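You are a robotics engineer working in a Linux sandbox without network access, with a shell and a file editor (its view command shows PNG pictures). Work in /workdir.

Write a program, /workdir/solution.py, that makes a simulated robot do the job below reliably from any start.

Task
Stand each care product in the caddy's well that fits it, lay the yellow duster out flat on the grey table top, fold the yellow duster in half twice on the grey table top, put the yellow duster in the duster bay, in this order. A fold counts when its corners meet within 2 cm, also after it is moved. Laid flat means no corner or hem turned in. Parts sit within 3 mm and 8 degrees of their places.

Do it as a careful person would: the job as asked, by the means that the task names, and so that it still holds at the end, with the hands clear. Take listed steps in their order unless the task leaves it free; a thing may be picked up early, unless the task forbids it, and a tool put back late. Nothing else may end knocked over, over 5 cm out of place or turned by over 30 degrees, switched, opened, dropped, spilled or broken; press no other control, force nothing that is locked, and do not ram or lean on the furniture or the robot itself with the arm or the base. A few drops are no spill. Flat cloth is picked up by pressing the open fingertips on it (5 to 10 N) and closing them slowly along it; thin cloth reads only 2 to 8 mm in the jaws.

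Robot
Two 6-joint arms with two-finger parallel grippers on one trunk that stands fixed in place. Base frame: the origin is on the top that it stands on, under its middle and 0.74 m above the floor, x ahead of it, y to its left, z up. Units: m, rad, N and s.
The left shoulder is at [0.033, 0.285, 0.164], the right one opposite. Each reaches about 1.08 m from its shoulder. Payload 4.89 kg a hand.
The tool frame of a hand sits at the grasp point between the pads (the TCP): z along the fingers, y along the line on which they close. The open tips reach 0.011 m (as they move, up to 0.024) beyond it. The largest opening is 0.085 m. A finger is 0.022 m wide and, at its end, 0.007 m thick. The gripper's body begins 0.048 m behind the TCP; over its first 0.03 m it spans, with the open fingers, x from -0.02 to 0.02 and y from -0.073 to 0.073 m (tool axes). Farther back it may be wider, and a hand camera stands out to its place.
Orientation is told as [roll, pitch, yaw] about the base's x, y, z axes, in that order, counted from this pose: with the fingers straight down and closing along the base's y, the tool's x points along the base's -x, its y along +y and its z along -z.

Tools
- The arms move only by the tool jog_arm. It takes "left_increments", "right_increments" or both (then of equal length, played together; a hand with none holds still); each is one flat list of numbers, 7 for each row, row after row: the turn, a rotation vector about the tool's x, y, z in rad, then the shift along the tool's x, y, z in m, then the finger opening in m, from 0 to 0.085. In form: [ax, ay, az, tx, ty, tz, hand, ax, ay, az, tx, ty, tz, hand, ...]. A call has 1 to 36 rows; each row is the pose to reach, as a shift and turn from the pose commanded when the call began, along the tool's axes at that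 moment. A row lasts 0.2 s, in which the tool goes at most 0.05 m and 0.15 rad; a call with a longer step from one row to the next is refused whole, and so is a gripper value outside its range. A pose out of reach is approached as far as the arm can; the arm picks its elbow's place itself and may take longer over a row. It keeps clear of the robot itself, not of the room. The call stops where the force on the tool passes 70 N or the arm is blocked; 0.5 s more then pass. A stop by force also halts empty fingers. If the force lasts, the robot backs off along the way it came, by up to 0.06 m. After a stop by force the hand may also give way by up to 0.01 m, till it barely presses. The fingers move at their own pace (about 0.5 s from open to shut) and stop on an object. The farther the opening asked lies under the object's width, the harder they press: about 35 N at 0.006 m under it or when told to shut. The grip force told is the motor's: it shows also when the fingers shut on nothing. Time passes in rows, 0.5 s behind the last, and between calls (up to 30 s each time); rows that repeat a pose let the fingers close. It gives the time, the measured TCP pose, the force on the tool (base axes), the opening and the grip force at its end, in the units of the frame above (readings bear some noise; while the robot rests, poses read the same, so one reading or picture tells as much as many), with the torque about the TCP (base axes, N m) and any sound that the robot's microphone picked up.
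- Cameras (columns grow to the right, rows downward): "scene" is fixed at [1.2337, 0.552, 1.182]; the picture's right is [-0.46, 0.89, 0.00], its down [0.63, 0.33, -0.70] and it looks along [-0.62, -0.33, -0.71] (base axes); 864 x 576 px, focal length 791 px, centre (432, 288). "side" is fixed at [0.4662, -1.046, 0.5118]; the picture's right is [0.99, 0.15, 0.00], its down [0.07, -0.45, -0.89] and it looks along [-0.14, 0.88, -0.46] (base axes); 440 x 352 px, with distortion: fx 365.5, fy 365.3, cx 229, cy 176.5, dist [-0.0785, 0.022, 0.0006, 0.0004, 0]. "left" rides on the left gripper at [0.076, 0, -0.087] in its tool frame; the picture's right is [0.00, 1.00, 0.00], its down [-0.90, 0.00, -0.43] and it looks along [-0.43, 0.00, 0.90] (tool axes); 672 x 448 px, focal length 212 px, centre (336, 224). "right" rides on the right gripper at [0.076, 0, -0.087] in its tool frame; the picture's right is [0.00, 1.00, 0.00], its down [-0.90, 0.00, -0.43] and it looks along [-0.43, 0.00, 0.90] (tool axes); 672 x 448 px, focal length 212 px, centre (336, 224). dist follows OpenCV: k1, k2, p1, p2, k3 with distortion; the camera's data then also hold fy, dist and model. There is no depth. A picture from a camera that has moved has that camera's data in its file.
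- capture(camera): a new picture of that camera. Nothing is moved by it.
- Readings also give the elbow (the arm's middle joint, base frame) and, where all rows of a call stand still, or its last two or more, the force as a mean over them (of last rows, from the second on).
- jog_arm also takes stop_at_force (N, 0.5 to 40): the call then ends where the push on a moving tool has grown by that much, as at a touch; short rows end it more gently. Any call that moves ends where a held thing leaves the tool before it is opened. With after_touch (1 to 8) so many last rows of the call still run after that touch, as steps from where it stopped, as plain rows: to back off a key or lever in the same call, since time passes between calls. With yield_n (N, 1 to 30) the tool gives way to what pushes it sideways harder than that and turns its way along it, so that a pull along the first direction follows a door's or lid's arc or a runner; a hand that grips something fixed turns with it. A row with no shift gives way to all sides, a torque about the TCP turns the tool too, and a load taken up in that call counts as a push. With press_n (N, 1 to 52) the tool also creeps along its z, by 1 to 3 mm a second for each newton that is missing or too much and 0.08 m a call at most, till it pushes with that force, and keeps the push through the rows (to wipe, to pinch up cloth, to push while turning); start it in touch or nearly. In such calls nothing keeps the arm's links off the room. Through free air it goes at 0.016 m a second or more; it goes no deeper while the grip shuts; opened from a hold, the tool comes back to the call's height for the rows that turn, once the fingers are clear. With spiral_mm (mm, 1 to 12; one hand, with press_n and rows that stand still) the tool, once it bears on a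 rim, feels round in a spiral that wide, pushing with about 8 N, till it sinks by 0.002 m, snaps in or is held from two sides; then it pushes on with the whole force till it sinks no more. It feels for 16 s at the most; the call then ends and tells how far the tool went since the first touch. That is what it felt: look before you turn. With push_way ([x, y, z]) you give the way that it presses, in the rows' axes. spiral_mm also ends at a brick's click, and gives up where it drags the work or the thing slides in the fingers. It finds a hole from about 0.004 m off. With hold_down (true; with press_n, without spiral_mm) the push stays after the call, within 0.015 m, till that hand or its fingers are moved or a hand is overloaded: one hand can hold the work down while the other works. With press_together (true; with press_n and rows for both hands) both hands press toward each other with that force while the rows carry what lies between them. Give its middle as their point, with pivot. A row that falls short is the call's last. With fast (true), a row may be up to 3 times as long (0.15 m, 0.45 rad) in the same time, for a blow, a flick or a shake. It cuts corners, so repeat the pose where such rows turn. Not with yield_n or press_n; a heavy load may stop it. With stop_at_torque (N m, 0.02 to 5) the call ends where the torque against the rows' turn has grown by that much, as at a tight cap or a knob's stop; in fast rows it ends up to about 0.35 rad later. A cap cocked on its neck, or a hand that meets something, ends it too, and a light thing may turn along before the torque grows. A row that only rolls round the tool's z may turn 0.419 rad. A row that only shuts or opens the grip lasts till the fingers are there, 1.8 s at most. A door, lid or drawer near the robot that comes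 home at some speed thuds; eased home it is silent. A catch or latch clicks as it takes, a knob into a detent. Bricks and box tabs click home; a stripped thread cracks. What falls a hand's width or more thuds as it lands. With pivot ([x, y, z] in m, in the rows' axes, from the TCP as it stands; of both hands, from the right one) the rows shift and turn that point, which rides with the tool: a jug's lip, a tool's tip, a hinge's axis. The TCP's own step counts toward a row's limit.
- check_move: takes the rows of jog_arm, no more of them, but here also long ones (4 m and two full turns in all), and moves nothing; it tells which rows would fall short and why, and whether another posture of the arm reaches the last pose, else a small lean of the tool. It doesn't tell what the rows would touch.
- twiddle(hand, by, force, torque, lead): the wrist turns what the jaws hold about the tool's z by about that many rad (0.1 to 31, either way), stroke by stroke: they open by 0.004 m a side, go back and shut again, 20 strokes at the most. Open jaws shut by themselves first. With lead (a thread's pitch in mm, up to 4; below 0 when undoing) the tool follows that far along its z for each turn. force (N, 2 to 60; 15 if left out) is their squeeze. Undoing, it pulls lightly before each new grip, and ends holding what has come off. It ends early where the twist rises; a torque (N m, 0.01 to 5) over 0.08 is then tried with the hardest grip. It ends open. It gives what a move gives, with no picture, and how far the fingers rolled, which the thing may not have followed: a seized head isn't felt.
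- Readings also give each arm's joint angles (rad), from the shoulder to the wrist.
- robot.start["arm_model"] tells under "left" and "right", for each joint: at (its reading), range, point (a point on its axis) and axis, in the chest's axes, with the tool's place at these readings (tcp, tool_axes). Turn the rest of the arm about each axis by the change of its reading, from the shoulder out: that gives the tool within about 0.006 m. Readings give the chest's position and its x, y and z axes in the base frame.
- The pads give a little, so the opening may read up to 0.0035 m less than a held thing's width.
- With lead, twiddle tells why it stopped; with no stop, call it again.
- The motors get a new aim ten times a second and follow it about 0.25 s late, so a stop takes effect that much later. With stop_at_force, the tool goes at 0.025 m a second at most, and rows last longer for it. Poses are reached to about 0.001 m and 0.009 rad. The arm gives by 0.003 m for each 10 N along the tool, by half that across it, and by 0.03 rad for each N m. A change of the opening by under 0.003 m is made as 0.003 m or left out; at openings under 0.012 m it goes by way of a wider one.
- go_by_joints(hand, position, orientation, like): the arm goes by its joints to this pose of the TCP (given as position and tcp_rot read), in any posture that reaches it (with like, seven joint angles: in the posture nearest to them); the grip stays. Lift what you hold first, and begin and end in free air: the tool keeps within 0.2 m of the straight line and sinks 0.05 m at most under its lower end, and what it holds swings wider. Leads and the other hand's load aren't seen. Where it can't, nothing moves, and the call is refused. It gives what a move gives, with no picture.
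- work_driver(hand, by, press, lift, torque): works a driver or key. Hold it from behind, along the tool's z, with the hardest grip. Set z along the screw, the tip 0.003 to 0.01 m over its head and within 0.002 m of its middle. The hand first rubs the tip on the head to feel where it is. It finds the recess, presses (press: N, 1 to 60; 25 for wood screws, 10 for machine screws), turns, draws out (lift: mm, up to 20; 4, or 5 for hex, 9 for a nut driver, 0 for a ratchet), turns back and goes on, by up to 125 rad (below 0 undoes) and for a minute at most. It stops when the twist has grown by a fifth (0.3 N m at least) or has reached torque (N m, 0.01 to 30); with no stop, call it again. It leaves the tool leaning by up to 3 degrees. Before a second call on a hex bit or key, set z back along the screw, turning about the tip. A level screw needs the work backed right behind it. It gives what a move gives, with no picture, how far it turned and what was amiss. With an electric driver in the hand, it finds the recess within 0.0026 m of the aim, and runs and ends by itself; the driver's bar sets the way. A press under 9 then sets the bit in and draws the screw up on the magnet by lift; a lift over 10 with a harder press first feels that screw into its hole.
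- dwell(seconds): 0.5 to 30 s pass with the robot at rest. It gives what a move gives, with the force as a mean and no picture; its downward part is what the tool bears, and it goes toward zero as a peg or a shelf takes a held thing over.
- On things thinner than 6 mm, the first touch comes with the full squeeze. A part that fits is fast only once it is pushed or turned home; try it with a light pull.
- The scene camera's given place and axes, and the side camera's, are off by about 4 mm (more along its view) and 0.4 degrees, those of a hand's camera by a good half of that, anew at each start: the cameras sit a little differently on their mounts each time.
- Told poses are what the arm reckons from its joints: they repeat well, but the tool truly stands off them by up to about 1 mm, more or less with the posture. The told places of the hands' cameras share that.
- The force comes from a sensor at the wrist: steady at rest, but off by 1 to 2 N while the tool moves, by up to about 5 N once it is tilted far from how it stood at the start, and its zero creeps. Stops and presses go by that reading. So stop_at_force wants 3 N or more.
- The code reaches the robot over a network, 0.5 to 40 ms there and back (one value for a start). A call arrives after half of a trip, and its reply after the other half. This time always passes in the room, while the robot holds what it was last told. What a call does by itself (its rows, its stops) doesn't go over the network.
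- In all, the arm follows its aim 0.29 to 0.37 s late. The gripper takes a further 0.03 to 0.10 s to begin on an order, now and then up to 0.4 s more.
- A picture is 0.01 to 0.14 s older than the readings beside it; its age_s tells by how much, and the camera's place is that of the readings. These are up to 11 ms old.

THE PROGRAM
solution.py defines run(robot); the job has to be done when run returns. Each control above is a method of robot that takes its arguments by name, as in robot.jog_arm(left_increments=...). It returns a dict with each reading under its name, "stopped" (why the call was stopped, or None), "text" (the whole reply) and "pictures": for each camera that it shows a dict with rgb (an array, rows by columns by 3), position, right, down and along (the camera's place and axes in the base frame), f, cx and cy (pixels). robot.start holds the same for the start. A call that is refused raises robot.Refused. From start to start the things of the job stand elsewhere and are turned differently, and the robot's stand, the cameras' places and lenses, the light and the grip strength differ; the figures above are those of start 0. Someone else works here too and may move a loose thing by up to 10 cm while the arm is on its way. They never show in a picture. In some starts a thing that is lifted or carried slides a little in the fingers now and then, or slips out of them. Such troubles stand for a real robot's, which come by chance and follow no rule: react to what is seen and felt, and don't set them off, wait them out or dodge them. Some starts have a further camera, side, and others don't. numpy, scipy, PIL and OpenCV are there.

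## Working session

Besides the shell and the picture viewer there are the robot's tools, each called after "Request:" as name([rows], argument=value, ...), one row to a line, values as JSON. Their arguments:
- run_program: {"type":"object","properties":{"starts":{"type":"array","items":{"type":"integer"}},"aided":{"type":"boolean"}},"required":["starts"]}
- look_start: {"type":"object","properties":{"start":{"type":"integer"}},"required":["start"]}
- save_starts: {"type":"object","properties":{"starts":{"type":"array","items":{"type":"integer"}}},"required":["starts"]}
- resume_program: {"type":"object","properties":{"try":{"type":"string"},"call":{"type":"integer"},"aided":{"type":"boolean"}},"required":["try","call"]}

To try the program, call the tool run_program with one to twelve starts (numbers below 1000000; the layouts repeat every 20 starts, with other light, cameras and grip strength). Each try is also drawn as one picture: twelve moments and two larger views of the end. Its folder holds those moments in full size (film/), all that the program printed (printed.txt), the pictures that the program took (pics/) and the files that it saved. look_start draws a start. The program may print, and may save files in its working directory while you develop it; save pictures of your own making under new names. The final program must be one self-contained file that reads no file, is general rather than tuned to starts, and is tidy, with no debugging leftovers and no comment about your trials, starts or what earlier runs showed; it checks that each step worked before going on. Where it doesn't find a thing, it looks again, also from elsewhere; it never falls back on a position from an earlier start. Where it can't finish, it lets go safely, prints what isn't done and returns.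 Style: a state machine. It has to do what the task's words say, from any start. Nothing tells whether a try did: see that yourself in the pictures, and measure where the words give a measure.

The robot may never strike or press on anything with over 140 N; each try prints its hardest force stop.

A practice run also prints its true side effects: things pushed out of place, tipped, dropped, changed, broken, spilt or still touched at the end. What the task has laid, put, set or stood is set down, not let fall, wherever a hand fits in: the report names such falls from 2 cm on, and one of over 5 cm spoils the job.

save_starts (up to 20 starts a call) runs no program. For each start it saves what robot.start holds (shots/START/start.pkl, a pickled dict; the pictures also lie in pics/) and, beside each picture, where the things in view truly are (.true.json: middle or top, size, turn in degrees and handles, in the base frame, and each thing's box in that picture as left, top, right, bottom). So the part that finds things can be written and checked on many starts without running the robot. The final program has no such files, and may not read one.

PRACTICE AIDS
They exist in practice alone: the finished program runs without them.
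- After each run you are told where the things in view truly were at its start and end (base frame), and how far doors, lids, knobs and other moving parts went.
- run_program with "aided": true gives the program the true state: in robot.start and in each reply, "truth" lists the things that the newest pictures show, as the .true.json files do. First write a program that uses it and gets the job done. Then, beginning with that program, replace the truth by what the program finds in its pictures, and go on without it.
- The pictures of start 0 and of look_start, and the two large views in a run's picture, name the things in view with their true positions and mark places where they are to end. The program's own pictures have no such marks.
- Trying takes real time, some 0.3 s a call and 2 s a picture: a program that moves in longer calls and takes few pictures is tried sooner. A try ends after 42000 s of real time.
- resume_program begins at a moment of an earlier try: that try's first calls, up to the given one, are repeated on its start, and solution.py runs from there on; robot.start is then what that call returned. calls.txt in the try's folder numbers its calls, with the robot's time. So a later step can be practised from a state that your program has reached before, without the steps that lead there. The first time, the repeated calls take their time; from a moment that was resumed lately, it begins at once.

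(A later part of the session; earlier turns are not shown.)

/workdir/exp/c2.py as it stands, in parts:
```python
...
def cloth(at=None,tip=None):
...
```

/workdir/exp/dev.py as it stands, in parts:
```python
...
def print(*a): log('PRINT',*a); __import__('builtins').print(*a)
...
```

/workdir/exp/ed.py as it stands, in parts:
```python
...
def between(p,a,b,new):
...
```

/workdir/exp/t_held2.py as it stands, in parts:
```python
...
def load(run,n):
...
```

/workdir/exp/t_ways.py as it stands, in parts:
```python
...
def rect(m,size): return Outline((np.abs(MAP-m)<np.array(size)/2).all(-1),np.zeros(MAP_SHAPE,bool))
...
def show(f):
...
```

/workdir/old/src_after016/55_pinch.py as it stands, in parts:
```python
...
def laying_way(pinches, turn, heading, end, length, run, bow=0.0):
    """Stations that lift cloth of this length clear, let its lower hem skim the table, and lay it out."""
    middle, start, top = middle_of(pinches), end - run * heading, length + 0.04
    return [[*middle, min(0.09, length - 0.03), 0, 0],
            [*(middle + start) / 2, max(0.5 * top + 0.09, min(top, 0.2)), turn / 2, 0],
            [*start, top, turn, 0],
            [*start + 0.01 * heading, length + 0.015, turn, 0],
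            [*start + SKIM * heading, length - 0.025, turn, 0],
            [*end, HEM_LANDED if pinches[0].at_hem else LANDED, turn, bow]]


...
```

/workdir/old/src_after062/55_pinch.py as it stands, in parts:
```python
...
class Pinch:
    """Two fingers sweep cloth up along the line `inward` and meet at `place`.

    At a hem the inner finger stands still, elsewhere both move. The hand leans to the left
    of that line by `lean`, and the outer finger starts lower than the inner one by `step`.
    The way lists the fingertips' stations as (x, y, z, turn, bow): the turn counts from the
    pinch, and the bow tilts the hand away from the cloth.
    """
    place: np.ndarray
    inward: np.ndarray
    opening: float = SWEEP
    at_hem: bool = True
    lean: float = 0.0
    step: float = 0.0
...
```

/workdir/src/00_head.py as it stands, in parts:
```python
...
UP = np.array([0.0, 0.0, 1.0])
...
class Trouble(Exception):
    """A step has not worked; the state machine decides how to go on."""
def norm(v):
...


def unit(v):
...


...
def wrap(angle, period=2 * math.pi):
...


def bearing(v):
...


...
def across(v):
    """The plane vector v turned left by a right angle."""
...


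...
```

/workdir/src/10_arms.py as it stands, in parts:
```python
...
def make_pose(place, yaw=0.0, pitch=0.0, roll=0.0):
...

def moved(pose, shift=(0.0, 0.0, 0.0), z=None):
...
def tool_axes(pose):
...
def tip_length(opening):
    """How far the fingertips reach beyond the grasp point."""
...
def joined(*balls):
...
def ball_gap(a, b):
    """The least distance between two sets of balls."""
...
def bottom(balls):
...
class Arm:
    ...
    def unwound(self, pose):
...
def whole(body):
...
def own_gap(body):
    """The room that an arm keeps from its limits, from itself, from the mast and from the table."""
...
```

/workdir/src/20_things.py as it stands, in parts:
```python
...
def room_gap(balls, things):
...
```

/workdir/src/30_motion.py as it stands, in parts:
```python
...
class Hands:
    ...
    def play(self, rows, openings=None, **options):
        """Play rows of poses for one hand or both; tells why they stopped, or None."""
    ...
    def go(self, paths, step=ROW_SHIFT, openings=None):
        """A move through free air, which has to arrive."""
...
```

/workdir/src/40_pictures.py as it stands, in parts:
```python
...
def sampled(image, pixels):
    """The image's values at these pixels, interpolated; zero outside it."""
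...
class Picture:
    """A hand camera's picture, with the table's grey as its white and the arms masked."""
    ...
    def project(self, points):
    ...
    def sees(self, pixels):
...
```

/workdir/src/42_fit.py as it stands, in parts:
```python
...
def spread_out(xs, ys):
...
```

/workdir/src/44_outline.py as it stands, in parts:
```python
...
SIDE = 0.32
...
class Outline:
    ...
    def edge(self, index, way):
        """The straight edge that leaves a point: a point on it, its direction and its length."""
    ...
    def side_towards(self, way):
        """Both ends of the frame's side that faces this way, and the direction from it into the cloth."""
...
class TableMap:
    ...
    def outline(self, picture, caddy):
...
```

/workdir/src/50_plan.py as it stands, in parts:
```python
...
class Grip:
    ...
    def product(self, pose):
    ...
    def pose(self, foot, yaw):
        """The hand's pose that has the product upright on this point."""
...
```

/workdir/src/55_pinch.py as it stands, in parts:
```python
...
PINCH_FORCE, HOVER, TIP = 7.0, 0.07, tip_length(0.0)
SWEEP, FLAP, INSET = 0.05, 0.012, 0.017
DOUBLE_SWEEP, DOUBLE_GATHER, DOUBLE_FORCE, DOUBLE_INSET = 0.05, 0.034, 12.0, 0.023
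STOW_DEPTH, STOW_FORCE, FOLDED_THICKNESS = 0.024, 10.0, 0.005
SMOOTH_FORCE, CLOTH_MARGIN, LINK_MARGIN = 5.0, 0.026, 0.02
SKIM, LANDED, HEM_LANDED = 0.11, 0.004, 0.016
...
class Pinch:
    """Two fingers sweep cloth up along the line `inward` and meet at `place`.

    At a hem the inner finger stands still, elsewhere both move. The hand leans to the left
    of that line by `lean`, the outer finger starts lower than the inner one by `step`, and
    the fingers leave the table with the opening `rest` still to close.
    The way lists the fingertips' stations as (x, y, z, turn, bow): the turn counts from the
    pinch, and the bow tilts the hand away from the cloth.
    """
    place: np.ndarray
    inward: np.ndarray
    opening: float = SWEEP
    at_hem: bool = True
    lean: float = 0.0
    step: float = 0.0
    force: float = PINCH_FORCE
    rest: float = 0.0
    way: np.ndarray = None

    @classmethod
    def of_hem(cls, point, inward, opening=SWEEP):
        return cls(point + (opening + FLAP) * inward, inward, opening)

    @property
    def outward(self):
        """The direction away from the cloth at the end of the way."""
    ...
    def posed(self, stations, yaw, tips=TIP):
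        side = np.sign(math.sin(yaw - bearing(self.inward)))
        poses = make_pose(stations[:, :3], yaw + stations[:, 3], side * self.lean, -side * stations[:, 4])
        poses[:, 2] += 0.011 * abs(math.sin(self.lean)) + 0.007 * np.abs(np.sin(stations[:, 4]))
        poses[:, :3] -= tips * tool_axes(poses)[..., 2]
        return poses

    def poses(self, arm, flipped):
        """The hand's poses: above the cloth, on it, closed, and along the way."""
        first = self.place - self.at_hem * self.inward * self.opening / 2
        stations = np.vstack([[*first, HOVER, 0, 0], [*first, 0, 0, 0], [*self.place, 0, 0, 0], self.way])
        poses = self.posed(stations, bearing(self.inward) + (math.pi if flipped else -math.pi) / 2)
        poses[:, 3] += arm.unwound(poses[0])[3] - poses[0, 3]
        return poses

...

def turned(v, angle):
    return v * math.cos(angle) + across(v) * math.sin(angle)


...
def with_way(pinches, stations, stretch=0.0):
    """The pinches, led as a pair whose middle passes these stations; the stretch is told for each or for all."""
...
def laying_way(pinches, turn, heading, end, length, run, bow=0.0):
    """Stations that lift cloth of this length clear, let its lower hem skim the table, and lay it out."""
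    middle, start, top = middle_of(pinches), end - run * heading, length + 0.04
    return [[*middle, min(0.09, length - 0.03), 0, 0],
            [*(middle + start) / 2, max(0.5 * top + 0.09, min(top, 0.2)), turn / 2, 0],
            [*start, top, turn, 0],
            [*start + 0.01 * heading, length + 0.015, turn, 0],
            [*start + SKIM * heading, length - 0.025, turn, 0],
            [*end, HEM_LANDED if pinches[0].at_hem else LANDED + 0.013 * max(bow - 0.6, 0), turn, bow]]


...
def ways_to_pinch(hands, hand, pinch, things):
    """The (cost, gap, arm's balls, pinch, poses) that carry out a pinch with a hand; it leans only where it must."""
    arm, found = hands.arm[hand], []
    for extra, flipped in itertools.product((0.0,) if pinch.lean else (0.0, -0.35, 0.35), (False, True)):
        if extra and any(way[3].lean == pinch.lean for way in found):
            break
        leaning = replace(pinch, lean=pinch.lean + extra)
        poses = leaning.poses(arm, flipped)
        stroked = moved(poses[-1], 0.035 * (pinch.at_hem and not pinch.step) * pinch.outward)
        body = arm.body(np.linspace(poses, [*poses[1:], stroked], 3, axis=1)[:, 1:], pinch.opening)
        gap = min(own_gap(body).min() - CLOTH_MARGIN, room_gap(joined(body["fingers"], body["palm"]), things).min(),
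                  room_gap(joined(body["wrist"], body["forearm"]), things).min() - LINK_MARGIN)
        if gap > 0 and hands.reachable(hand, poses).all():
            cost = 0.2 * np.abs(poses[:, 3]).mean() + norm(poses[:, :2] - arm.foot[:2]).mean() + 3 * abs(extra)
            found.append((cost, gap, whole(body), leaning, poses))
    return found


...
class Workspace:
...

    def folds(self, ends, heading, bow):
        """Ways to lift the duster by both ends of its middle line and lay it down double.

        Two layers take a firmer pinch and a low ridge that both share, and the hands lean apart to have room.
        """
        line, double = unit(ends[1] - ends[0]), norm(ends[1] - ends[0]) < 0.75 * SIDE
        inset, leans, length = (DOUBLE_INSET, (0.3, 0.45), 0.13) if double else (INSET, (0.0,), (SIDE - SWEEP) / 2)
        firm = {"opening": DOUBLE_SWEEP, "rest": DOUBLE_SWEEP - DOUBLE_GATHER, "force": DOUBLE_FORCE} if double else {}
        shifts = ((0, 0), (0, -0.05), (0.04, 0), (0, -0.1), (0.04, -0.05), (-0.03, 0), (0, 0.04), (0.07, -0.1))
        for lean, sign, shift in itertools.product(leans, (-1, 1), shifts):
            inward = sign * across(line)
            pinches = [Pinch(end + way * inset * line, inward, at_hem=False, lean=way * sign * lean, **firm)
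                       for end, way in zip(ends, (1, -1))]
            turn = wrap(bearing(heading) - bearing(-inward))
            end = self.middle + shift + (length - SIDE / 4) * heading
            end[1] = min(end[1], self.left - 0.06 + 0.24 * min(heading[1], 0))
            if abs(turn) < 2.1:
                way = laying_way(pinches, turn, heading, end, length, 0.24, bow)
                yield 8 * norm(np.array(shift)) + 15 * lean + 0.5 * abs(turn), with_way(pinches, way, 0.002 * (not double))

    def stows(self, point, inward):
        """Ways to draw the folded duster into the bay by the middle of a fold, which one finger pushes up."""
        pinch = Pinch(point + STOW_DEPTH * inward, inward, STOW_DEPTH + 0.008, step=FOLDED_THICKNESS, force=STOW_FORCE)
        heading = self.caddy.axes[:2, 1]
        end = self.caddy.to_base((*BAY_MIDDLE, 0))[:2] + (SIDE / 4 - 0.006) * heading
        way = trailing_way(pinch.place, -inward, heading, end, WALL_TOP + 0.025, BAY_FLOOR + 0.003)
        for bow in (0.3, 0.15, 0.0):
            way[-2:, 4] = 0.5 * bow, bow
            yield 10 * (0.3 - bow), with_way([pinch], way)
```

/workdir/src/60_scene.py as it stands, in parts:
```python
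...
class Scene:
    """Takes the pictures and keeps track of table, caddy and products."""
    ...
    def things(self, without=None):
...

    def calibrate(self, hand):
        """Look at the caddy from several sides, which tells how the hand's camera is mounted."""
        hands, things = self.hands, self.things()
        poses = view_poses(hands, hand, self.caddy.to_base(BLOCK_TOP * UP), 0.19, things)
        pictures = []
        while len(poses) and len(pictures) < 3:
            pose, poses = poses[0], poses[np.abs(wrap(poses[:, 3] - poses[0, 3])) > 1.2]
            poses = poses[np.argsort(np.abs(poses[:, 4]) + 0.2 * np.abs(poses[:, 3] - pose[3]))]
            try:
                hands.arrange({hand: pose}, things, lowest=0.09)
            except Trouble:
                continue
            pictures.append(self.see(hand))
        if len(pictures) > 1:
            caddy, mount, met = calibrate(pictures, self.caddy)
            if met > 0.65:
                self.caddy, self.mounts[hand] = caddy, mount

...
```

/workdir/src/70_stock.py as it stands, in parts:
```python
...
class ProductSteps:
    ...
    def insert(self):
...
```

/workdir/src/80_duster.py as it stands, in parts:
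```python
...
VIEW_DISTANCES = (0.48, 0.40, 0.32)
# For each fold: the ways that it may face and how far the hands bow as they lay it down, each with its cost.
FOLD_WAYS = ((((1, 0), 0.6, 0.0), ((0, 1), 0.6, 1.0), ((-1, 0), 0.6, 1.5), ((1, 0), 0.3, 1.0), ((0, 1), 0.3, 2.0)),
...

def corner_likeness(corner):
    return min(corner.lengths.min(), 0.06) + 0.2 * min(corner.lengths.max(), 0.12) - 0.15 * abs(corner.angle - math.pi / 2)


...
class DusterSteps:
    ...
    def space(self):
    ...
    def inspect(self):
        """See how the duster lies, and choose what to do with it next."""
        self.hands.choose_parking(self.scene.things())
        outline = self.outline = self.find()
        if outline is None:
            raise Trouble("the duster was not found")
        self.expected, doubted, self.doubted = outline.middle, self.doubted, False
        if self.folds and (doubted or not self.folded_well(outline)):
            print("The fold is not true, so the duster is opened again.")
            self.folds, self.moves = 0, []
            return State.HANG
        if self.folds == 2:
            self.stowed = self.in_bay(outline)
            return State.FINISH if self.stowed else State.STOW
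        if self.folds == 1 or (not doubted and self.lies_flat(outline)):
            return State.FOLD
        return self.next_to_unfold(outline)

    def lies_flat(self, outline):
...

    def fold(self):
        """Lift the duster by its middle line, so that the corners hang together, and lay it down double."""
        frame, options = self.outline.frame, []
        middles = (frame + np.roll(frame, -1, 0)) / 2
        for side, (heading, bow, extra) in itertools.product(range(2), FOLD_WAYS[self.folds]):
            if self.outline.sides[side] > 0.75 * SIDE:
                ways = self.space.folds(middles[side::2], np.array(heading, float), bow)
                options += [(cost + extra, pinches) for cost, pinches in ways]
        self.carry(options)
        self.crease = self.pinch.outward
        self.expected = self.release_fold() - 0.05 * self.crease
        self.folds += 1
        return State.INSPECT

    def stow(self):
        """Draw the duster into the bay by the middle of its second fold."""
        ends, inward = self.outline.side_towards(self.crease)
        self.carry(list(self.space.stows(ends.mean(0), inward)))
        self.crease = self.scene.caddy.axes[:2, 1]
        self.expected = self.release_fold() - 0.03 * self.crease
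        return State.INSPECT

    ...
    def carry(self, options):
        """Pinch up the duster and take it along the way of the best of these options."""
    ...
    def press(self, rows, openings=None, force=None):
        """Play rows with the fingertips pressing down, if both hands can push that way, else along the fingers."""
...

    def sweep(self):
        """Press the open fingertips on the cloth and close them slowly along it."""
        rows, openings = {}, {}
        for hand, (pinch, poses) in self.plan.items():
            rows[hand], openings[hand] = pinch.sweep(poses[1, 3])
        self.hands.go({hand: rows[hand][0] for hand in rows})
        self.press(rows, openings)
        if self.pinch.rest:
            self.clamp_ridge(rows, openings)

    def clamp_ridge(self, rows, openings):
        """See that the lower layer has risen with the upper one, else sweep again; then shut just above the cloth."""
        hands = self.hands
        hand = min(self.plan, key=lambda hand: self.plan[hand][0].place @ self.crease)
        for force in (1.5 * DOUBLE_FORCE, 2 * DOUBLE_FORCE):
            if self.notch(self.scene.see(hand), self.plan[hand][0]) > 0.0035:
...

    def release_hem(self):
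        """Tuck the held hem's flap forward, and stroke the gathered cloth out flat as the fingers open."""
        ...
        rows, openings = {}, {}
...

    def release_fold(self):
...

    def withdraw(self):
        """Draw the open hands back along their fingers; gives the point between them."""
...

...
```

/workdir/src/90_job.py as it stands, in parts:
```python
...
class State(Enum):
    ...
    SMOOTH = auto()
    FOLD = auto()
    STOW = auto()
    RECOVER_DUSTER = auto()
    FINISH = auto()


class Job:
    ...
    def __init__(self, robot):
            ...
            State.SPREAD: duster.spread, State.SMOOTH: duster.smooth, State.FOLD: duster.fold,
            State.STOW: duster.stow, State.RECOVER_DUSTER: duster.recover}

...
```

```bash
cd /workdir; cat > /tmp/e.py <<'EOF'
import sys; sys.path.insert(0,'exp'); from ed import *
P='src/55_pinch.py'; D='src/80_duster.py'; J='src/90_job.py'
sub(P,[
("DOUBLE_SWEEP, DOUBLE_GATHER, DOUBLE_FORCE, DOUBLE_INSET = 0.05, 0.034, 12.0, 0.023\n",
 "OVERHANG, END_DEPTH, END_INSET, END_BOW, ARCH = 0.025, 0.018, 0.022, 0.95, 0.125\nUNDER, LET_GO = 0.028, 0.018\n"),
("""    of that line by `lean`, the outer finger starts lower than the inner one by `step`, and
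    the fingers leave the table with the opening `rest` still to close.
""","""    of that line by `lean`, and the outer finger starts lower than the inner one by `step`.
"""),
("    rest: float = 0.0\n",""),
("""        poses = make_pose(stations[:, :3], yaw + stations[:, 3], side * self.lean, -side * stations[:, 4])
        poses[:, 2] += 0.011 * abs(math.sin(self.lean)) + 0.007 * np.abs(np.sin(stations[:, 4]))
""","""        bows, leans = np.broadcast_arrays(stations[:, 4], self.lean)
        angles = Rotation.from_euler("XY", side * np.column_stack([-bows, leans])).as_euler("ZYX")
        poses = np.column_stack([stations[:, :3], angles])
        poses[:, 3] += yaw + stations[:, 3]
        poses[:, 2] += 0.011 * np.abs(np.sin(leans) * np.cos(bows)) + 0.007 * np.abs(np.sin(bows))
"""),
])
between(P,"    def poses(self, arm, flipped):","def turned(v, angle):",'''    def approach(self):
        """The stations above the cloth, on it and closed."""
        first = self.place - self.at_hem * self.inward * self.opening / 2
        return [[*first, HOVER, 0, 0], [*first, 0, 0, 0], [*self.place, 0, 0, 0]]

    def poses(self, arm, flipped):
        """The hand's poses for the approach and along the way."""
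        yaw = bearing(self.inward) + (math.pi if flipped else -math.pi) / 2
        poses = self.posed(np.vstack([self.approach(), self.way]), yaw)
        poses[:, 3] += arm.unwound(poses[0])[3] - poses[0, 3]
        return poses

    def checked(self, poses):
        """The poses at which the arm must have room, and its opening there."""
        stroked = moved(poses[-1], 0.035 * (self.at_hem and not self.step) * self.outward)
        return np.linspace(poses, [*poses[1:], stroked], 3, axis=1)[:, 1:], self.opening

    def sweep(self, pose):
        """The rows and openings that close the fingers with both tips down."""
        steps = max(8, round(self.opening / 0.008))
        openings = np.interp(np.arange(-1, steps + 2), (0, steps), (self.opening, 0.0))
        bows = np.arcsin(np.minimum(self.step / np.maximum(openings, 0.001), 0.3))
        places = self.place - self.at_hem * self.inward * (openings / 2 * np.cos(bows))[:, None]
        stations = np.column_stack([places, 0.003 + openings / 2 * np.sin(bows), np.zeros_like(bows), bows])
        return self.posed(stations, pose[3], np.array([[tip_length(opening)] for opening in openings])), openings


class EndGrip(Pinch):
    """A bowed hand takes cloth by its faces where it stands out over the table's edge.

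    The lower finger comes up from below, its tip at `place`, and the upper one shuts on it.
    """

    def approach(self):
        under = opened(np.array([*self.place, -UNDER, 0, END_BOW]), self.inward, self.opening)
        back = 0.09 * np.array([*-math.sin(END_BOW) * self.inward, math.cos(END_BOW), 0, 0])
        return [under + back, under, [*self.place, 0.002, 0, END_BOW]]

    def checked(self, poses):
        return np.delete(poses, 1, 0), LET_GO

    def sweep(self, pose):
        openings = np.interp(np.arange(1, 13), (0, 5, 9), (self.opening, 0.025, 0.0))
        rises = np.interp(np.arange(1, 13), (0, 5), (0.0, UNDER + 0.002))
        return [moved(opened_pose(pose, self.opening, opening), rise * UP)
                for opening, rise in zip(openings, rises)], openings


def opened(station, inward, opening):
    """The station at which an open hand has its lower finger where the shut one has it."""
    return station + opening / 2 * np.array([*math.cos(station[4]) * inward, math.sin(station[4]), 0, 0])


def opened_pose(pose, was, opening):
    """The pose of a bowed hand that changes its opening while the tip of its lower finger stands still."""
    _, closing, fingers = tool_axes(pose).T
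    upward = closing * np.sign(closing[2])
    return moved(pose, (opening - was) / 2 * upward - (tip_length(opening) - tip_length(was)) * fingers)


''')
sub(P,[
("""        stroked = moved(poses[-1], 0.035 * (pinch.at_hem and not pinch.step) * pinch.outward)
        body = arm.body(np.linspace(poses, [*poses[1:], stroked], 3, axis=1)[:, 1:], pinch.opening)
""","""        body = arm.body(*leaning.checked(poses))
"""),
("[*end, HEM_LANDED if pinches[0].at_hem else LANDED + 0.013 * max(bow - 0.6, 0), turn, bow]]","[*end, HEM_LANDED if pinches[0].at_hem else LANDED, turn, bow]]"),
])
between(P,"    def folds(self, ends, heading, bow):","    def stows(self",'''    def folds(self, ends):
        """Ways to lift the duster by both ends of its middle line and lay it down double, one end over the edge."""
        line, length = unit(ends[1] - ends[0]), (SIDE - SWEEP) / 2
        for side, sign, y, bow in itertools.product((-1, 1), (-1, 1), (0.0, -0.05, -0.1, -0.15), (0.6, 0.3)):
            inward, heading = side * across(line), np.array([0.0, sign])
            pinches = [Pinch(end + way * INSET * line, inward, at_hem=False) for end, way in zip(ends, (1, -1))]
            turn = wrap(bearing(heading) - bearing(-inward))
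            crease = min(sign * (length - SIDE / 4), self.left - 0.1 + 0.2 * min(sign, 0)) + y
            if abs(turn) < 2.1:
                end = np.array([self.front + OVERHANG - SIDE / 2, crease])
                way = laying_way(pinches, turn, heading, end, length, 0.24, bow)
                yield 8 * abs(y) + (sign < 0) + 4 * (0.6 - bow) + 0.5 * abs(turn), with_way(pinches, way, 0.002)

    def fold_overs(self, ends, others):
        """Ways to take the end that stands out over the edge by both corners, and lay it on the other end."""
        line, other_line = unit(ends[1] - ends[0]), unit(others[1] - others[0])
        inward, turn = across(line), wrap(bearing(other_line) - bearing(line))
        holds = ends + END_INSET * np.outer((1, -1), line)
        depth = min(END_DEPTH, holds[:, 0].min() - self.front - 0.003)
        start, end = holds.mean(0) + depth * inward, others.mean(0) - depth * across(other_line)
        shares = np.array([0.04, 0.12, 0.25, 0.37, 0.5, 0.63, 0.75, 0.88, 1.0])
        way = np.column_stack([start + np.outer(shares, end - start), LANDED + ARCH * np.sin(math.pi * shares),
                               turn * shares, END_BOW * np.cos(math.pi * shares)])
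        for lean in (0.3, 0.38, 0.45) if depth > END_DEPTH / 2 else ():
            grips = [EndGrip(hold + depth * inward, inward, 0.055, lean=side * lean) for hold, side in zip(holds, (1, -1))]
            yield 15 * lean, with_way(grips, way)

''')
between(D,"# For each fold: the ways","\n\ndef corner_likeness","")
between(D,"    def fold(self):","    def stow(self):",'''    def fold(self):
        """Lift the duster by its middle line, so that the corners hang together, and lay it down double."""
        frame = self.outline.frame
        middles = (frame + np.roll(frame, -1, 0)) / 2
        self.carry([*self.space.folds(middles[0::2]), *self.space.folds(middles[1::2])])
        self.crease = self.pinch.outward
        self.expected = self.release_fold() - 0.05 * self.crease
        self.folds = 1
        return State.INSPECT

    def fold_over(self):
        """Take the end that stands out over the table's edge and lay it on the other end."""
        ends, inward = self.outline.side_towards(np.array([1.0, 0.0]))
        self.carry(list(self.space.fold_overs(ends, self.outline.side_towards(inward)[0][::-1])))
        self.crease = self.pinch.outward
        self.expected = self.release_end() + 0.1 * self.crease
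        self.folds = 2
        return State.INSPECT

''')
between(D,"    def sweep(self):","    def release_hem(self):",'''    def sweep(self):
        """Close the fingers slowly: on the table with their tips pressing down, beyond its edge freely."""
        rows, openings = {}, {}
        for hand, (pinch, poses) in self.plan.items():
            rows[hand], openings[hand] = pinch.sweep(poses[1])
        if isinstance(self.pinch, EndGrip):
            self.hands.go({hand: poses[1] for hand, (_, poses) in self.plan.items()}, 0.02)
            stopped = self.hands.play(rows, openings)
            if stopped:
                raise Trouble(stopped)
        else:
            self.hands.go({hand: rows[hand][0] for hand in rows})
            self.press(rows, openings)

''')
sub(D,[
("    def withdraw(self):",'''    def release_end(self):
        """Raise the upper fingers, and slide the lower ones out from under the cloth."""
        hands, openings = self.hands, LET_GO * np.array([0.5, 0.75, 1, 1])
        hands.play({hand: [opened_pose(hands.aim[hand], 0.0, opening) for opening in openings] for hand in self.plan},
                   dict.fromkeys(self.plan, openings))
        hands.go({hand: moved(hands.aim[hand], -0.03 * self.crease) for hand in self.plan}, 0.01)
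        return self.withdraw()

    def withdraw(self):'''),
("""        if self.folds == 1 or (not doubted and self.lies_flat(outline)):
            return State.FOLD
""","""        if self.folds == 1:
            return State.FOLD_OVER
        if not doubted and self.lies_flat(outline):
            self.scene.measure_front()
            return State.FOLD
"""),
])
sub(J,[("    FOLD = auto()\n","    FOLD = auto()\n    FOLD_OVER = auto()\n"),
("            State.STOW: duster.stow,","            State.FOLD_OVER: duster.fold_over, State.STOW: duster.stow,")])
sub('src/60_scene.py',[("    def calibrate(self, hand):",'''    def measure_front(self):
        """Find the table's front edge exactly in the last picture, as the place where its grey ends."""
        picture, xs = self.recent[-1], self.table[1, 0] + np.arange(-0.015, 0.015, 0.0005)
        pixels = picture.project(spread_out(xs, np.arange(-0.25, 0.15, 0.004)).reshape(-1, len(xs), 3))
        colours = sampled(picture.colour, pixels)[picture.sees(pixels).all(1)]
        if len(colours) > 20:
            steps = norm(np.median(colours[:, 6:] - colours[:, :-6], 0))
            self.table[1, 0] = xs[3:-3][np.argmax(steps)]

    def calibrate(self, hand):''')])
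EOF
python3 /tmp/e.py; ./build.sh; sed -n 1,35p src/40_pictures.py; grep -n "def spread_out" -A4 src/*.py
python3 - <<'EOF'
import sys; sys.path.insert(0,'/workdir/exp'); from ed import *
between('/workdir/exp/t_ways.py',"        d.outline=rect(mid,.33-.165","    print(k,m","""        d.outline=rect(mid,.33-.165*np.abs(c.round())); d.folds=1; t,p=show(d.fold_over); out.append('F2'+t)
    if p:
        d.plan=p; d.crease=c=p['left'][0].outward; mid=np.mean([q.way[-1,:2] for q,_ in p.values()],0)+.065*c
        d.outline=rect(mid,(.165,.165)); d.folds=2; out.append('ST'+show(d.stow)[0])
""")
EOF
python3 exp/t_ways.py | sed -E 's/ S.*F1/ F1/'
```

```text
# ---------------------------------------------------------------- pictures


def sampled(image, pixels):
    """The image's values at these pixels, interpolated; zero outside it."""
    flat = np.float32(pixels).reshape(-1, 2)
    padded = np.resize(flat, (max(1, -(-len(flat) // 1024)), 1024, 2))
    values = cv2.remap(image, padded, None, cv2.INTER_LINEAR).reshape(-1, *image.shape[2:])
    return values[:len(flat)].reshape(pixels.shape[:-1] + image.shape[2:])


def blurred(image, sigma):
    return cv2.GaussianBlur(image, (0, 0), sigma)


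class Picture:
    """A hand camera's picture, with the table's grey as its white and the arms masked."""

    def __init__(self, shot, arms, mount=np.zeros(6)):
        self.shot = shot
        self.focal, self.centre = shot["f"], np.array([shot["cx"], shot["cy"]]) - 0.5
        self.remount(mount)
        rgb = np.asarray(shot["rgb"], np.float32) + 2
        size = rgb.shape[1::-1]
        pixels = np.stack(np.meshgrid(*(np.arange(1.5, n, 4) for n in size)), -1)
        ranges = self.free_ranges(self.rays(pixels), arms)
        self.nearness = cv2.resize(1 / ranges, size)
        self.free = np.float32(self.nearness < 0.25)
        self.colour = rgb / self.table_grey(rgb[2::4, 2::4], self.on_plane(pixels, 0.0), np.isinf(ranges))

    def remount(self, mount):
        """Set the camera's place and axes, corrected by a turn and a shift in its own frame."""
        told = np.array([self.shot[key] for key in ("right", "down", "along")])
        self.axes = Rotation.from_rotvec(mount[:3]).as_matrix() @ told
        self.place = self.shot["position"] + mount[3:] @ told
src/42_fit.py:88:def spread_out(xs, ys):
src/42_fit.py-89-    return at_height(np.stack(np.meshgrid(xs, ys), -1).reshape(-1, 2), 0.0)
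src/42_fit.py-90-
src/42_fit.py-91-
src/42_fit.py-92-def fit_caddy(pictures, caddy, others=(), reaches=(5, 3, 2, 1.5)):
0 [0.38 0.  ] F1rl[0,0|0.46,0.06 t0.0 b0.6] F2NONE(0s)
1 [ 0.38 -0.05] F1rl[0,0|0.46,0.06 t0.0 b0.6] F2NONE(0s)
2 [0.38 0.  ] F1rl[0,0|0.46,0.06 t0.0 b0.6] F2NONE(0s)
3 [0.38 0.  ] F1rl[0,0|0.46,0.06 t0.0 b0.6] F2NONE(0s)
4 [0.38 0.  ] F1rl[0,0|0.46,0.06 t0.0 b0.6] F2NONE(0s)
5 [ 0.38 -0.05] F1rl[0,0|0.46,0.06 t0.0 b0.6] F2NONE(0s)
6 [ 0.38 -0.1 ] F1rl[0,0|0.46,0.02 t0.0 b0.6] F2NONE(0s)
7 [0.38 0.  ] F1rl[0,0|0.46,0.06 t0.0 b0.6] F2NONE(0s)
8 [0.38 0.  ] F1rl[0,0|0.46,0.06 t0.0 b0.6] F2NONE(0s)
9 [0.38 0.  ] F1rl[0,0|0.46,0.06 t0.0 b0.6] F2NONE(0s)
10 [0.38 0.  ] F1rl[0,0|0.46,0.06 t0.0 b0.6] F2NONE(0s)
11 [ 0.33 -0.05] F1rl[0,0|0.41,0.06 t0.0 b0.6] F2NONE(0s)
12 [0.38 0.  ] F1rl[0,0|0.46,0.06 t0.0 b0.6] F2NONE(0s)
13 [0.38 0.  ] F1rl[0,0|0.46,0.06 t0.0 b0.6] F2NONE(0s)
14 [0.38 0.  ] F1rl[0,0|0.46,0.06 t0.0 b0.6] F2NONE(0s)
15 [0.38 0.  ] F1rl[0,0|0.46,0.06 t0.0 b0.6] F2NONE(0s)
16 [0.38 0.  ] F1rl[0,0|0.46,0.06 t0.0 b0.6] F2NONE(0s)
17 [0.38 0.  ] F1rl[0,0|0.46,0.06 t0.0 b0.6] F2NONE(0s)
18 [0.38 0.  ] F1rl[0,0|0.46,0.06 t0.0 b0.6] F2NONE(0s)
19 [0.38 0.  ] F1rl[0,0|0.46,0.06 t0.0 b0.6] F2NONE(0s)
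```

```bash
cd /workdir; cat > exp/t_fo.py <<'EOF'
import sys; K=sys.argv[1:]; sys.argv[1:]=['4']
exec(open('/workdir/exp/t_ways.py').read())
np.set_printoptions(precision=3,suppress=True,linewidth=170)
d.outline=rect(np.array([.465,0]),(.33,.165)); ends,inw=d.outline.side_towards(np.array([1.,0]))
for cost,g in d.space.fold_overs(ends,d.outline.side_towards(inw)[0][::-1]):
    B={}
    for hand,p in zip(('right','left'),g):
        for fl in (False,True):
            P=p.poses(H.arm[hand],fl); b=H.arm[hand].body(*p.checked(P))
            print(hand,fl,p.place,p.lean,'slack',b['slack'].min().round(3),'own',own_gap(b),'bottom',bottom(joined(b['palm'],b['wrist'])).min().round(3)); B[hand,fl]=whole(b)
            if K: print(P)
    for a in (0,1):
        for b in (0,1): print(a,b,ball_gap(B['right',a],B['left',b]))
    break
EOF
python3 exp/t_fo.py 1
```

```text
4 [0.38 0.  ] Slr[0,0|0.28,0.00 t0.0 b0.0] Mrl[0,0|0.56,0.00 t0.0 b0.0] Srl[0,0|0.47,0.00 t0.0 b0.0] Mlr[0,0|0.19,0.00 t0.0 b0.0] F1rl[0,0|0.46,0.06 t0.0 b0.6] F2NONE(0s)
right False [ 0.612 -0.059] 0.3 slack 0.011 own [0.031 0.022 0.04  0.076 0.091 0.09  0.087 0.082 0.075 0.059 0.024] bottom 0.017
[[ 0.688 -0.066  0.068  1.324 -0.173  0.971]
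 [ 0.615 -0.066  0.016  1.324 -0.173  0.971]
 [ 0.631 -0.066  0.023  1.324 -0.173  0.971]
 [ 0.619 -0.066  0.041  1.326 -0.175  0.964]
 [ 0.595 -0.066  0.072  1.336 -0.189  0.906]
 [ 0.553 -0.066  0.118  1.381 -0.233  0.694]
 [ 0.512 -0.066  0.146  1.457 -0.278  0.393]
 [ 0.466 -0.066  0.156  1.571 -0.3    0.   ]
 [ 0.419 -0.066  0.146  1.684 -0.278 -0.393]
 [ 0.378 -0.066  0.118  1.761 -0.233 -0.694]
 [ 0.337 -0.066  0.072  1.805 -0.189 -0.906]
 [ 0.301 -0.066  0.025  1.817 -0.173 -0.971]]
right True [ 0.612 -0.059] 0.3 slack 0.011 own [0.031 0.022 0.04  0.076 0.091 0.09  0.087 0.082 0.075 0.059 0.024] bottom 0.017
[[ 0.688 -0.066  0.068 -1.817  0.173 -0.971]
 [ 0.615 -0.066  0.016 -1.817  0.173 -0.971]
 [ 0.631 -0.066  0.023 -1.817  0.173 -0.971]
 [ 0.619 -0.066  0.041 -1.816  0.175 -0.964]
 [ 0.595 -0.066  0.072 -1.805  0.189 -0.906]
 [ 0.553 -0.066  0.118 -1.761  0.233 -0.694]
 [ 0.512 -0.066  0.146 -1.684  0.278 -0.393]
 [ 0.466 -0.066  0.156 -1.571  0.3   -0.   ]
 [ 0.419 -0.066  0.146 -1.457  0.278  0.393]
 [ 0.378 -0.066  0.118 -1.381  0.233  0.694]
 [ 0.337 -0.066  0.072 -1.336  0.189  0.906]
 [ 0.301 -0.066  0.025 -1.324  0.173  0.971]]
left False [0.612 0.059] -0.3 slack 0.011 own [0.031 0.022 0.04  0.076 0.091 0.09  0.087 0.082 0.075 0.059 0.024] bottom 0.017
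[[ 0.688  0.066  0.068  1.817  0.173  0.971]
 [ 0.615  0.066  0.016  1.817  0.173  0.971]
 [ 0.631  0.066  0.023  1.817  0.173  0.971]
 [ 0.619  0.066  0.041  1.816  0.175  0.964]
 [ 0.595  0.066  0.072  1.805  0.189  0.906]
 [ 0.553  0.066  0.118  1.761  0.233  0.694]
 [ 0.512  0.066  0.146  1.684  0.278  0.393]
 [ 0.466  0.066  0.156  1.571  0.3    0.   ]
 [ 0.419  0.066  0.146  1.457  0.278 -0.393]
 [ 0.378  0.066  0.118  1.381  0.233 -0.694]
 [ 0.337  0.066  0.072  1.336  0.189 -0.906]
 [ 0.301  0.066  0.025  1.324  0.173 -0.971]]
left True [0.612 0.059] -0.3 slack 0.011 own [0.031 0.022 0.04  0.076 0.091 0.09  0.087 0.082 0.075 0.059 0.024] bottom 0.017
[[ 0.688  0.066  0.068 -1.324 -0.173 -0.971]
 [ 0.615  0.066  0.016 -1.324 -0.173 -0.971]
 [ 0.631  0.066  0.023 -1.324 -0.173 -0.971]
 [ 0.619  0.066  0.041 -1.326 -0.175 -0.964]
 [ 0.595  0.066  0.072 -1.336 -0.189 -0.906]
 [ 0.553  0.066  0.118 -1.381 -0.233 -0.694]
 [ 0.512  0.066  0.146 -1.457 -0.278 -0.393]
 [ 0.466  0.066  0.156 -1.571 -0.3   -0.   ]
 [ 0.419  0.066  0.146 -1.684 -0.278  0.393]
 [ 0.378  0.066  0.118 -1.761 -0.233  0.694]
 [ 0.337  0.066  0.072 -1.805 -0.189  0.906]
 [ 0.301  0.066  0.025 -1.817 -0.173  0.971]]
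0 0 [0.027 0.027 0.027 0.027 0.027 0.027 0.027 0.027 0.027 0.027 0.021]
0 1 [0.055 0.055 0.055 0.055 0.055 0.055 0.055 0.055 0.055 0.055 0.021]
1 0 [-0.005 -0.005 -0.005 -0.005 -0.005 -0.005 -0.005 -0.005 -0.005 -0.005 -0.005]
1 1 [0.027 0.027 0.027 0.027 0.027 0.027 0.027 0.027 0.027 0.027 0.021]
```

```bash
cd /workdir; sed -i 's/0.025, 0.018, 0.022, 0.95, 0.125/0.025, 0.018, 0.022, 0.85, 0.125/; s/^UNDER, LET_GO = 0.028, 0.018/UNDER, LET_GO = 0.037, 0.018/; s/inward, inward, 0.055, lean/inward, inward, 0.066, lean/; s/back = 0.09 \* np/back = 0.075 * np/' src/55_pinch.py; python3 exp/t_ways.py | sed -E 's/ S.*F1/ F1/'
cat > exp/t_edge2.py <<'EOF'
import glob,pickle,numpy as np,time,math,sys
exec(compile(''.join(open(f).read() for f in sorted(glob.glob('/workdir/src/[0-9]*.py'))),'src','exec'),globals())
for d in sorted(glob.glob('/workdir/runs/062_start*')):
    out=[]
    for f in sorted(glob.glob(d+'/cap_*_inspect.pkl'))[:12]:
        c=pickle.load(open(f,'rb')); c['rgb']=cv2.imdecode(c['png'],1)[:,:,::-1].copy(); t=c['truth']['grey table top']['top']
        sc=Scene(None); sc.table=np.array([[0,0],[t[0]+.35+np.random.uniform(-.005,.005),0]]); sc.recent.append(Picture(c,c['arms'],c['mount'])); sc.measure_front(); out.append(round(1000*(sc.table[1,0]-t[0]-.35),1))
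    print(d[-8:],list(map(float,out)))
EOF
python3 exp/t_edge2.py
```

```text
0 [0.38 0.  ] F1rl[0,0|0.46,0.06 t0.0 b0.6] F2NONE(0s)
1 [ 0.38 -0.05] F1rl[0,0|0.46,0.06 t0.0 b0.6] F2NONE(0s)
2 [0.38 0.  ] F1rl[0,0|0.46,0.06 t0.0 b0.6] F2NONE(0s)
3 [0.38 0.  ] F1rl[0,0|0.46,0.06 t0.0 b0.6] F2NONE(0s)
4 [0.38 0.  ] F1rl[0,0|0.46,0.06 t0.0 b0.6] F2rl[0.3,-0.3|0.32,-0.00 t0.0 b-0.8] STl[0|0.44,0.50 t1.6 b0.1]
5 [ 0.38 -0.05] F1rl[0,0|0.46,0.06 t0.0 b0.6] F2NONE(0s)
6 [ 0.38 -0.1 ] F1rl[0,0|0.46,0.02 t0.0 b0.6] F2NONE(0s)
7 [0.38 0.  ] F1rl[0,0|0.46,0.06 t0.0 b0.6] F2NONE(0s)
8 [0.38 0.  ] F1rl[0,0|0.46,0.06 t0.0 b0.6] F2NONE(0s)
9 [0.38 0.  ] F1rl[0,0|0.46,0.06 t0.0 b0.6] F2rl[0.3,-0.3|0.32,-0.00 t0.0 b-0.8] STl[0|0.44,0.50 t1.6 b0.1]
10 [0.38 0.  ] F1rl[0,0|0.46,0.06 t0.0 b0.6] F2rl[0.3,-0.3|0.32,-0.00 t0.0 b-0.8] STl[0|0.44,0.50 t1.6 b0.1]
11 [ 0.33 -0.05] F1rl[0,0|0.41,0.06 t0.0 b0.6] F2NONE(0s)
12 [0.38 0.  ] F1rl[0,0|0.46,0.06 t0.0 b0.6] F2rl[0.3,-0.3|0.32,-0.00 t0.0 b-0.8] STl[0|0.44,0.50 t1.6 b0.1]
13 [0.38 0.  ] F1rl[0,0|0.46,0.06 t0.0 b0.6] F2NONE(0s)
14 [0.38 0.  ] F1rl[0,0|0.46,0.06 t0.0 b0.6] F2rl[0.3,-0.3|0.32,-0.00 t0.0 b-0.8] STl[0|0.44,0.50 t1.6 b0.1]
15 [0.38 0.  ] F1rl[0,0|0.46,0.06 t0.0 b0.6] F2NONE(0s)
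16 [0.38 0.  ] F1rl[0,0|0.46,0.06 t0.0 b0.6] F2rl[0.3,-0.3|0.32,-0.00 t0.0 b-0.8] STl[0|0.44,0.50 t1.6 b0.1]
17 [0.38 0.  ] F1rl[0,0|0.46,0.06 t0.0 b0.6] F2NONE(0s)
18 [0.38 0.  ] F1rl[0,0|0.46,0.06 t0.0 b0.6] F2rl[0.3,-0.3|0.32,-0.00 t0.0 b-0.8] STl[0|0.44,0.50 t1.6 b0.1]
19 [0.38 0.  ] F1rl[0,0|0.46,0.06 t0.0 b0.6] F2NONE(0s)
2_start0 [11.9, 2.0, -2.0, -1.8, 0.0, -2.2, 0.3, 0.0, -3.4, 5.5, -0.7, -2.0]
2_start1 [-0.8, 1.8, 1.3, 0.7, 6.8, 0.9, 10.5, -0.9, 0.1, -0.4, 1.4, -0.2]
_start11 [-0.9, -0.9, 8.0, 7.5, 0.1, -0.3, -0.5, -1.3, -0.1, 0.3, 0.2, -0.8]
_start12 [8.7, -1.4, -4.0, -3.3, -2.4, 10.8, -0.6, -3.4, -3.6, -4.5, -3.8, -0.7]
_start14 [0.2, -1.5, 5.6, 0.8, 1.0, -0.2, 0.1, 2.1, -0.6, 1.3, 0.7, -1.1]
_start15 [-2.2, -3.3, -3.0, -1.8, -0.6, -0.9, -2.3, -1.7, -0.9, -3.2, -1.6, -1.4]
_start17 [10.8, 2.4, 0.7, -0.5, -1.1, 0.4, -0.7, -0.1, -0.8, 1.9, 1.3, 1.1]
_start18 [15.6, -0.4, -1.2, 5.9, 7.0, -1.6, 0.5, -0.5, 1.9, -2.6, -0.6, 8.5]
_start19 [-0.2, -4.6, -1.4, -0.8, 0.4, 0.5, 0.6, 0.3, -0.3, -4.6, -3.7, -3.5]
2_start5 [-0.1, -1.2, 0.6, 0.1, 4.2, 0.5, 0.7, -1.9, 1.3, 0.5, 0.6, -0.4]
2_start6 [-1.6, -0.1, 6.2, -2.2, -0.8, -1.6, -0.7, -0.8, -1.2, -1.5, -0.8, -2.5]
2_start9 [9.4, -0.3, 0.2, -1.6, 4.8, -1.4, 2.7, -0.6, -0.8, 2.5, -1.9, -2.2]
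```

```bash
cd /workdir; cat > exp/t_fo.py <<'EOF'
import sys; K=sys.argv[1:]; sys.argv[1:]=K[:1]
exec(open('/workdir/exp/t_ways.py').read())
np.set_printoptions(precision=3,suppress=True,linewidth=170)
for y in map(float,K[1:]):
  d.outline=rect(np.array([d.space.front-.135,y]),(.33,.165)); ends,inw=d.outline.side_towards(np.array([1.,0]))
  for cost,g in d.space.fold_overs(ends,d.outline.side_towards(inw)[0][::-1]):
    B={}
    for hand,p in zip(('right','left'),g):
        for fl in (False,True)[hand=='left':][:1]:
            P=p.poses(H.arm[hand],fl); b=H.arm[hand].body(*p.checked(P))
            print(y,hand,fl,'slack',b['slack'].min().round(3),'own',own_gap(b).min().round(3),'room',room_gap(joined(b['fingers'],b['palm']),sc.things()).min().round(3),room_gap(joined(b['wrist'],b['forearm']),sc.things())[-4:]); B[hand]=whole(b)
    print(ball_gap(B['right'],B['left']).min())
    break
EOF
python3 exp/t_fo.py 0 0 -.05 -.1 -.15;  python3 exp/t_fo.py 6 -.05 -.1 -.15 -.2 -.25; python3 exp/t_fo.py 11 0 -.05 -.1 -.15 -.2
```

```text
0 [0.38 0.  ] Slr[0,0|0.28,0.00 t0.0 b0.0] Mrl[0,0|0.56,0.00 t0.0 b0.0] Srl[0,0|0.47,0.00 t0.0 b0.0] Mlr[0,0|0.19,0.00 t0.0 b0.0] F1rl[0,0|0.46,0.06 t0.0 b0.6] F2NONE(0s)
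0.0 right False slack 0.056 own 0.031 room 0.303 [0.458 0.424 0.405 0.399]
0.0 left True slack 0.056 own 0.031 room 0.088 [0.171 0.089 0.013 0.003]
0.054899862175069196
-0.05 right False slack 0.008 own 0.005 room 0.353 [0.502 0.471 0.454 0.446]
-0.05 left True slack 0.039 own 0.031 room 0.135 [0.181 0.1   0.032 0.027]
0.056399862175069225
-0.1 right False slack -0.041 own -0.074 room 0.402 [0.539 0.517 0.501 0.493]
-0.1 left True slack 0.021 own 0.031 room 0.183 [0.201 0.126 0.075 0.074]
0.05639986217506867
-0.15 right False slack -0.493 own -0.473 room 0.451 [0.571 0.555 0.541 0.539]
-0.15 left True slack -0.001 own 0.019 room 0.232 [0.229 0.163 0.125 0.126]
0.05639986217506867
6 [ 0.38 -0.1 ] Slr[0,0|0.28,-0.10 t0.0 b0.0] Mrl[0,0|0.56,-0.10 t0.0 b0.0] Srl[0,0|0.47,-0.10 t0.0 b0.0] Mlr[0,0.35|0.19,-0.10 t0.0 b0.0] F1rl[0,0|0.46,0.02 t0.0 b0.6] F2NONE(0s)
-0.05 right False slack 0.008 own 0.005 room 0.206 [0.371 0.337 0.313 0.31 ]
-0.05 left True slack 0.039 own 0.031 room -0.009 [ 0.158  0.092  0.011 -0.012]
0.056399862175069225
-0.1 right False slack -0.041 own -0.075 room 0.254 [0.403 0.379 0.359 0.354]
-0.1 left True slack 0.02 own 0.031 room 0.04 [ 0.161  0.094  0.012 -0.015]
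0.05639986217506867
-0.15 right False slack -0.492 own -0.472 room 0.303 [0.433 0.412 0.401 0.397]
-0.15 left True slack -0.001 own 0.019 room 0.087 [ 0.172  0.096  0.015 -0.016]
0.05639986217506867
-0.2 right False slack -0.302 own -0.282 room 0.353 [0.462 0.434 0.396 0.395]
-0.2 left True slack -0.025 own -0.005 room 0.135 [0.192 0.112 0.044 0.031]
0.05639986217506867
-0.25 right False slack -0.21 own -0.19 room 0.402 [0.491 0.453 0.261 0.373]
-0.25 left True slack -0.05 own -0.03 room 0.183 [0.216 0.141 0.089 0.082]
0.04332027723979478
11 [ 0.33 -0.05] Slr[0,0|0.23,-0.05 t0.0 b0.0] Mrl[0,0|0.51,-0.05 t0.0 b0.0] Srl[0,0|0.42,-0.05 t0.0 b0.0] Mlr[0,0.35|0.14,-0.05 t0.0 b0.0] F1rl[0,0|0.41,0.06 t0.0 b0.6] F2NONE(0s)
0.0 right False slack 0.045 own 0.031 room 0.205 [0.377 0.336 0.312 0.309]
0.0 left True slack 0.045 own 0.031 room -0.009 [ 0.159  0.092  0.01  -0.02 ]
0.054899862175069196
-0.05 right False slack -0.01 own -0.005 room 0.255 [0.416 0.38  0.359 0.354]
-0.05 left True slack 0.085 own 0.031 room 0.041 [ 0.161  0.094  0.012 -0.023]
0.05639986217506895
-0.1 right False slack -0.069 own -0.087 room 0.303 [0.45  0.425 0.406 0.371]
-0.1 left True slack 0.065 own 0.031 room 0.088 [ 0.172  0.097  0.016 -0.016]
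0.05639986217506867
-0.15 right False slack -0.363 own -0.343 room 0.352 [0.478 0.459 0.446 0.439]
-0.15 left True slack 0.043 own 0.005 room 0.134 [0.192 0.114 0.048 0.033]
0.056399862175069225
-0.2 right False slack -0.358 own -0.338 room 0.403 [0.504 0.467 0.443 0.482]
-0.2 left True slack 0.018 own -0.017 room 0.184 [0.217 0.144 0.094 0.087]
0.056399862175069086
```

```bash
cd /workdir; python3 - <<'EOF'
import sys; sys.path.insert(0,'/workdir/exp'); from ed import *
sub('src/55_pinch.py',[("turn * shares, END_BOW * np.cos(math.pi * shares)])","turn * shares, np.interp(shares, (0.04, 0.5, 0.88), (END_BOW, 0.0, -LAST_BOW))])"),("UNDER, LET_GO = 0.037, 0.018","LAST_BOW, UNDER, LET_GO = 0.5, 0.037, 0.018")])
EOF
cat > exp/t_fo.py <<'EOF'
import sys; K=sys.argv[1:]
for k in K:
  sys.argv[1:]=[k]; exec(open('/workdir/exp/t_ways.py').read().replace("    print(k,m","    0 and print(k,m"))
  for LAST_BOW in (.7,.6,.5,.4,.3):
    out=[]
    for y in np.arange(.06,-.22,-.02):
        d.outline=rect(np.array([d.space.front-.135,y]),(.33,.165)); t,p=show(d.fold_over); out.append('%5.2f'%y if p else '  .  ')
    print(k,'left %.2f'%d.space.left,LAST_BOW,' '.join(out),flush=True)
EOF
python3 exp/t_fo.py 0 1 6 11 4 15
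```

```text
0 left 0.27 0.7   .     .     .     .     .     .     .     .     .     .     .     .     .     .     .  
0 left 0.27 0.6   .     .     .     .     .     .     .     .     .     .     .     .     .     .     .  
0 left 0.27 0.5   .    0.04  0.02 -0.00 -0.02 -0.04   .     .     .     .     .     .     .     .     .  
0 left 0.27 0.4   .    0.04  0.02 -0.00 -0.02 -0.04   .     .     .     .     .     .     .     .     .  
0 left 0.27 0.3  0.06  0.04  0.02 -0.00 -0.02 -0.04 -0.06   .     .     .     .     .     .     .     .  
1 left 0.17 0.7   .     .    0.02 -0.00   .     .     .     .     .     .     .     .     .     .     .  
1 left 0.17 0.6   .     .    0.02 -0.00   .     .     .     .     .     .     .     .     .     .     .  
1 left 0.17 0.5   .     .    0.02 -0.00 -0.02 -0.04   .     .     .     .     .     .     .     .     .  
1 left 0.17 0.4   .     .    0.02 -0.00 -0.02 -0.04   .     .     .     .     .     .     .     .     .  
1 left 0.17 0.3  0.06  0.04  0.02 -0.00 -0.02 -0.04 -0.06   .     .     .     .     .     .     .     .  
6 left 0.12 0.7   .     .     .     .     .     .     .     .     .     .     .     .     .     .     .  
6 left 0.12 0.6   .     .     .     .     .     .     .     .     .     .     .     .     .     .     .  
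6 left 0.12 0.5   .     .     .     .     .   -0.04   .     .     .     .     .     .     .     .     .  
6 left 0.12 0.4   .     .     .     .   -0.02 -0.04   .     .     .     .     .     .     .     .     .  
6 left 0.12 0.3   .     .     .   -0.00 -0.02 -0.04 -0.06   .     .     .     .     .     .     .     .  
11 left 0.17 0.7   .     .     .     .     .     .     .     .     .     .     .     .     .     .     .  
11 left 0.17 0.6   .     .    0.02   .     .     .     .     .     .     .     .     .     .     .     .  
11 left 0.17 0.5   .     .    0.02 -0.00 -0.02   .     .     .     .     .     .     .     .     .     .  
11 left 0.17 0.4   .     .    0.02 -0.00 -0.02   .     .     .     .     .     .     .     .     .     .  
11 left 0.17 0.3   .    0.04  0.02 -0.00 -0.02 -0.04   .     .     .     .     .     .     .     .     .  
4 left 0.32 0.7   .     .     .   -0.00 -0.02 -0.04   .     .     .     .     .     .     .     .     .  
4 left 0.32 0.6   .    0.04  0.02 -0.00 -0.02 -0.04   .     .     .     .     .     .     .     .     .  
4 left 0.32 0.5   .    0.04  0.02 -0.00 -0.02 -0.04   .     .     .     .     .     .     .     .     .  
4 left 0.32 0.4   .    0.04  0.02 -0.00 -0.02 -0.04   .     .     .     .     .     .     .     .     .  
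4 left 0.32 0.3  0.06  0.04  0.02 -0.00 -0.02 -0.04 -0.06   .     .     .     .     .     .     .     .  
15 left 0.22 0.7   .     .     .     .     .     .     .     .     .     .     .     .     .     .     .  
15 left 0.22 0.6   .    0.04   .     .     .     .     .     .     .     .     .     .     .     .     .  
15 left 0.22 0.5   .    0.04  0.02 -0.00 -0.02 -0.04   .     .     .     .     .     .     .     .     .  
15 left 0.22 0.4   .    0.04  0.02 -0.00 -0.02 -0.04   .     .     .     .     .     .     .     .     .  
15 left 0.22 0.3  0.06  0.04  0.02 -0.00 -0.02 -0.04 -0.06   .     .     .     .     .     .     .     .  
```

```bash
cd /workdir; cat > exp/t_edge3.py <<'EOF'
import glob,pickle,numpy as np,time,math,sys
exec(compile(''.join(open(f).read() for f in sorted(glob.glob('/workdir/src/[0-9]*.py'))),'src','exec'),globals())
ims=[]
for d in sorted(glob.glob('/workdir/runs/062_start*')):
    row=[]
    for f in sorted(glob.glob(d+'/cap_*_inspect.pkl'))[3:9:2]:
        c=pickle.load(open(f,'rb')); c['rgb']=cv2.imdecode(c['png'],1)[:,:,::-1].copy(); t=c['truth']['grey table top']['top']
        p=Picture(c,c['arms'],c['mount']); xs=t[0]+.35+np.arange(-.02,.02,.0005); px=p.project(spread_out(xs,np.arange(-.35,.25,.0015)).reshape(-1,len(xs),3))
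        g=np.uint8(np.clip(sampled(p.colour,px)*170,0,255)).swapaxes(0,1).copy(); g[40,::10]=(255,0,0); g[-2:]=0; g[:,-3:]=0; row.append(g)
    ims.append(np.hstack(row))
cv2.imwrite('/workdir/v/g.png',np.vstack(ims)[:,:,::-1])
EOF
python3 exp/t_edge3.py
```

```text
(no output)
```

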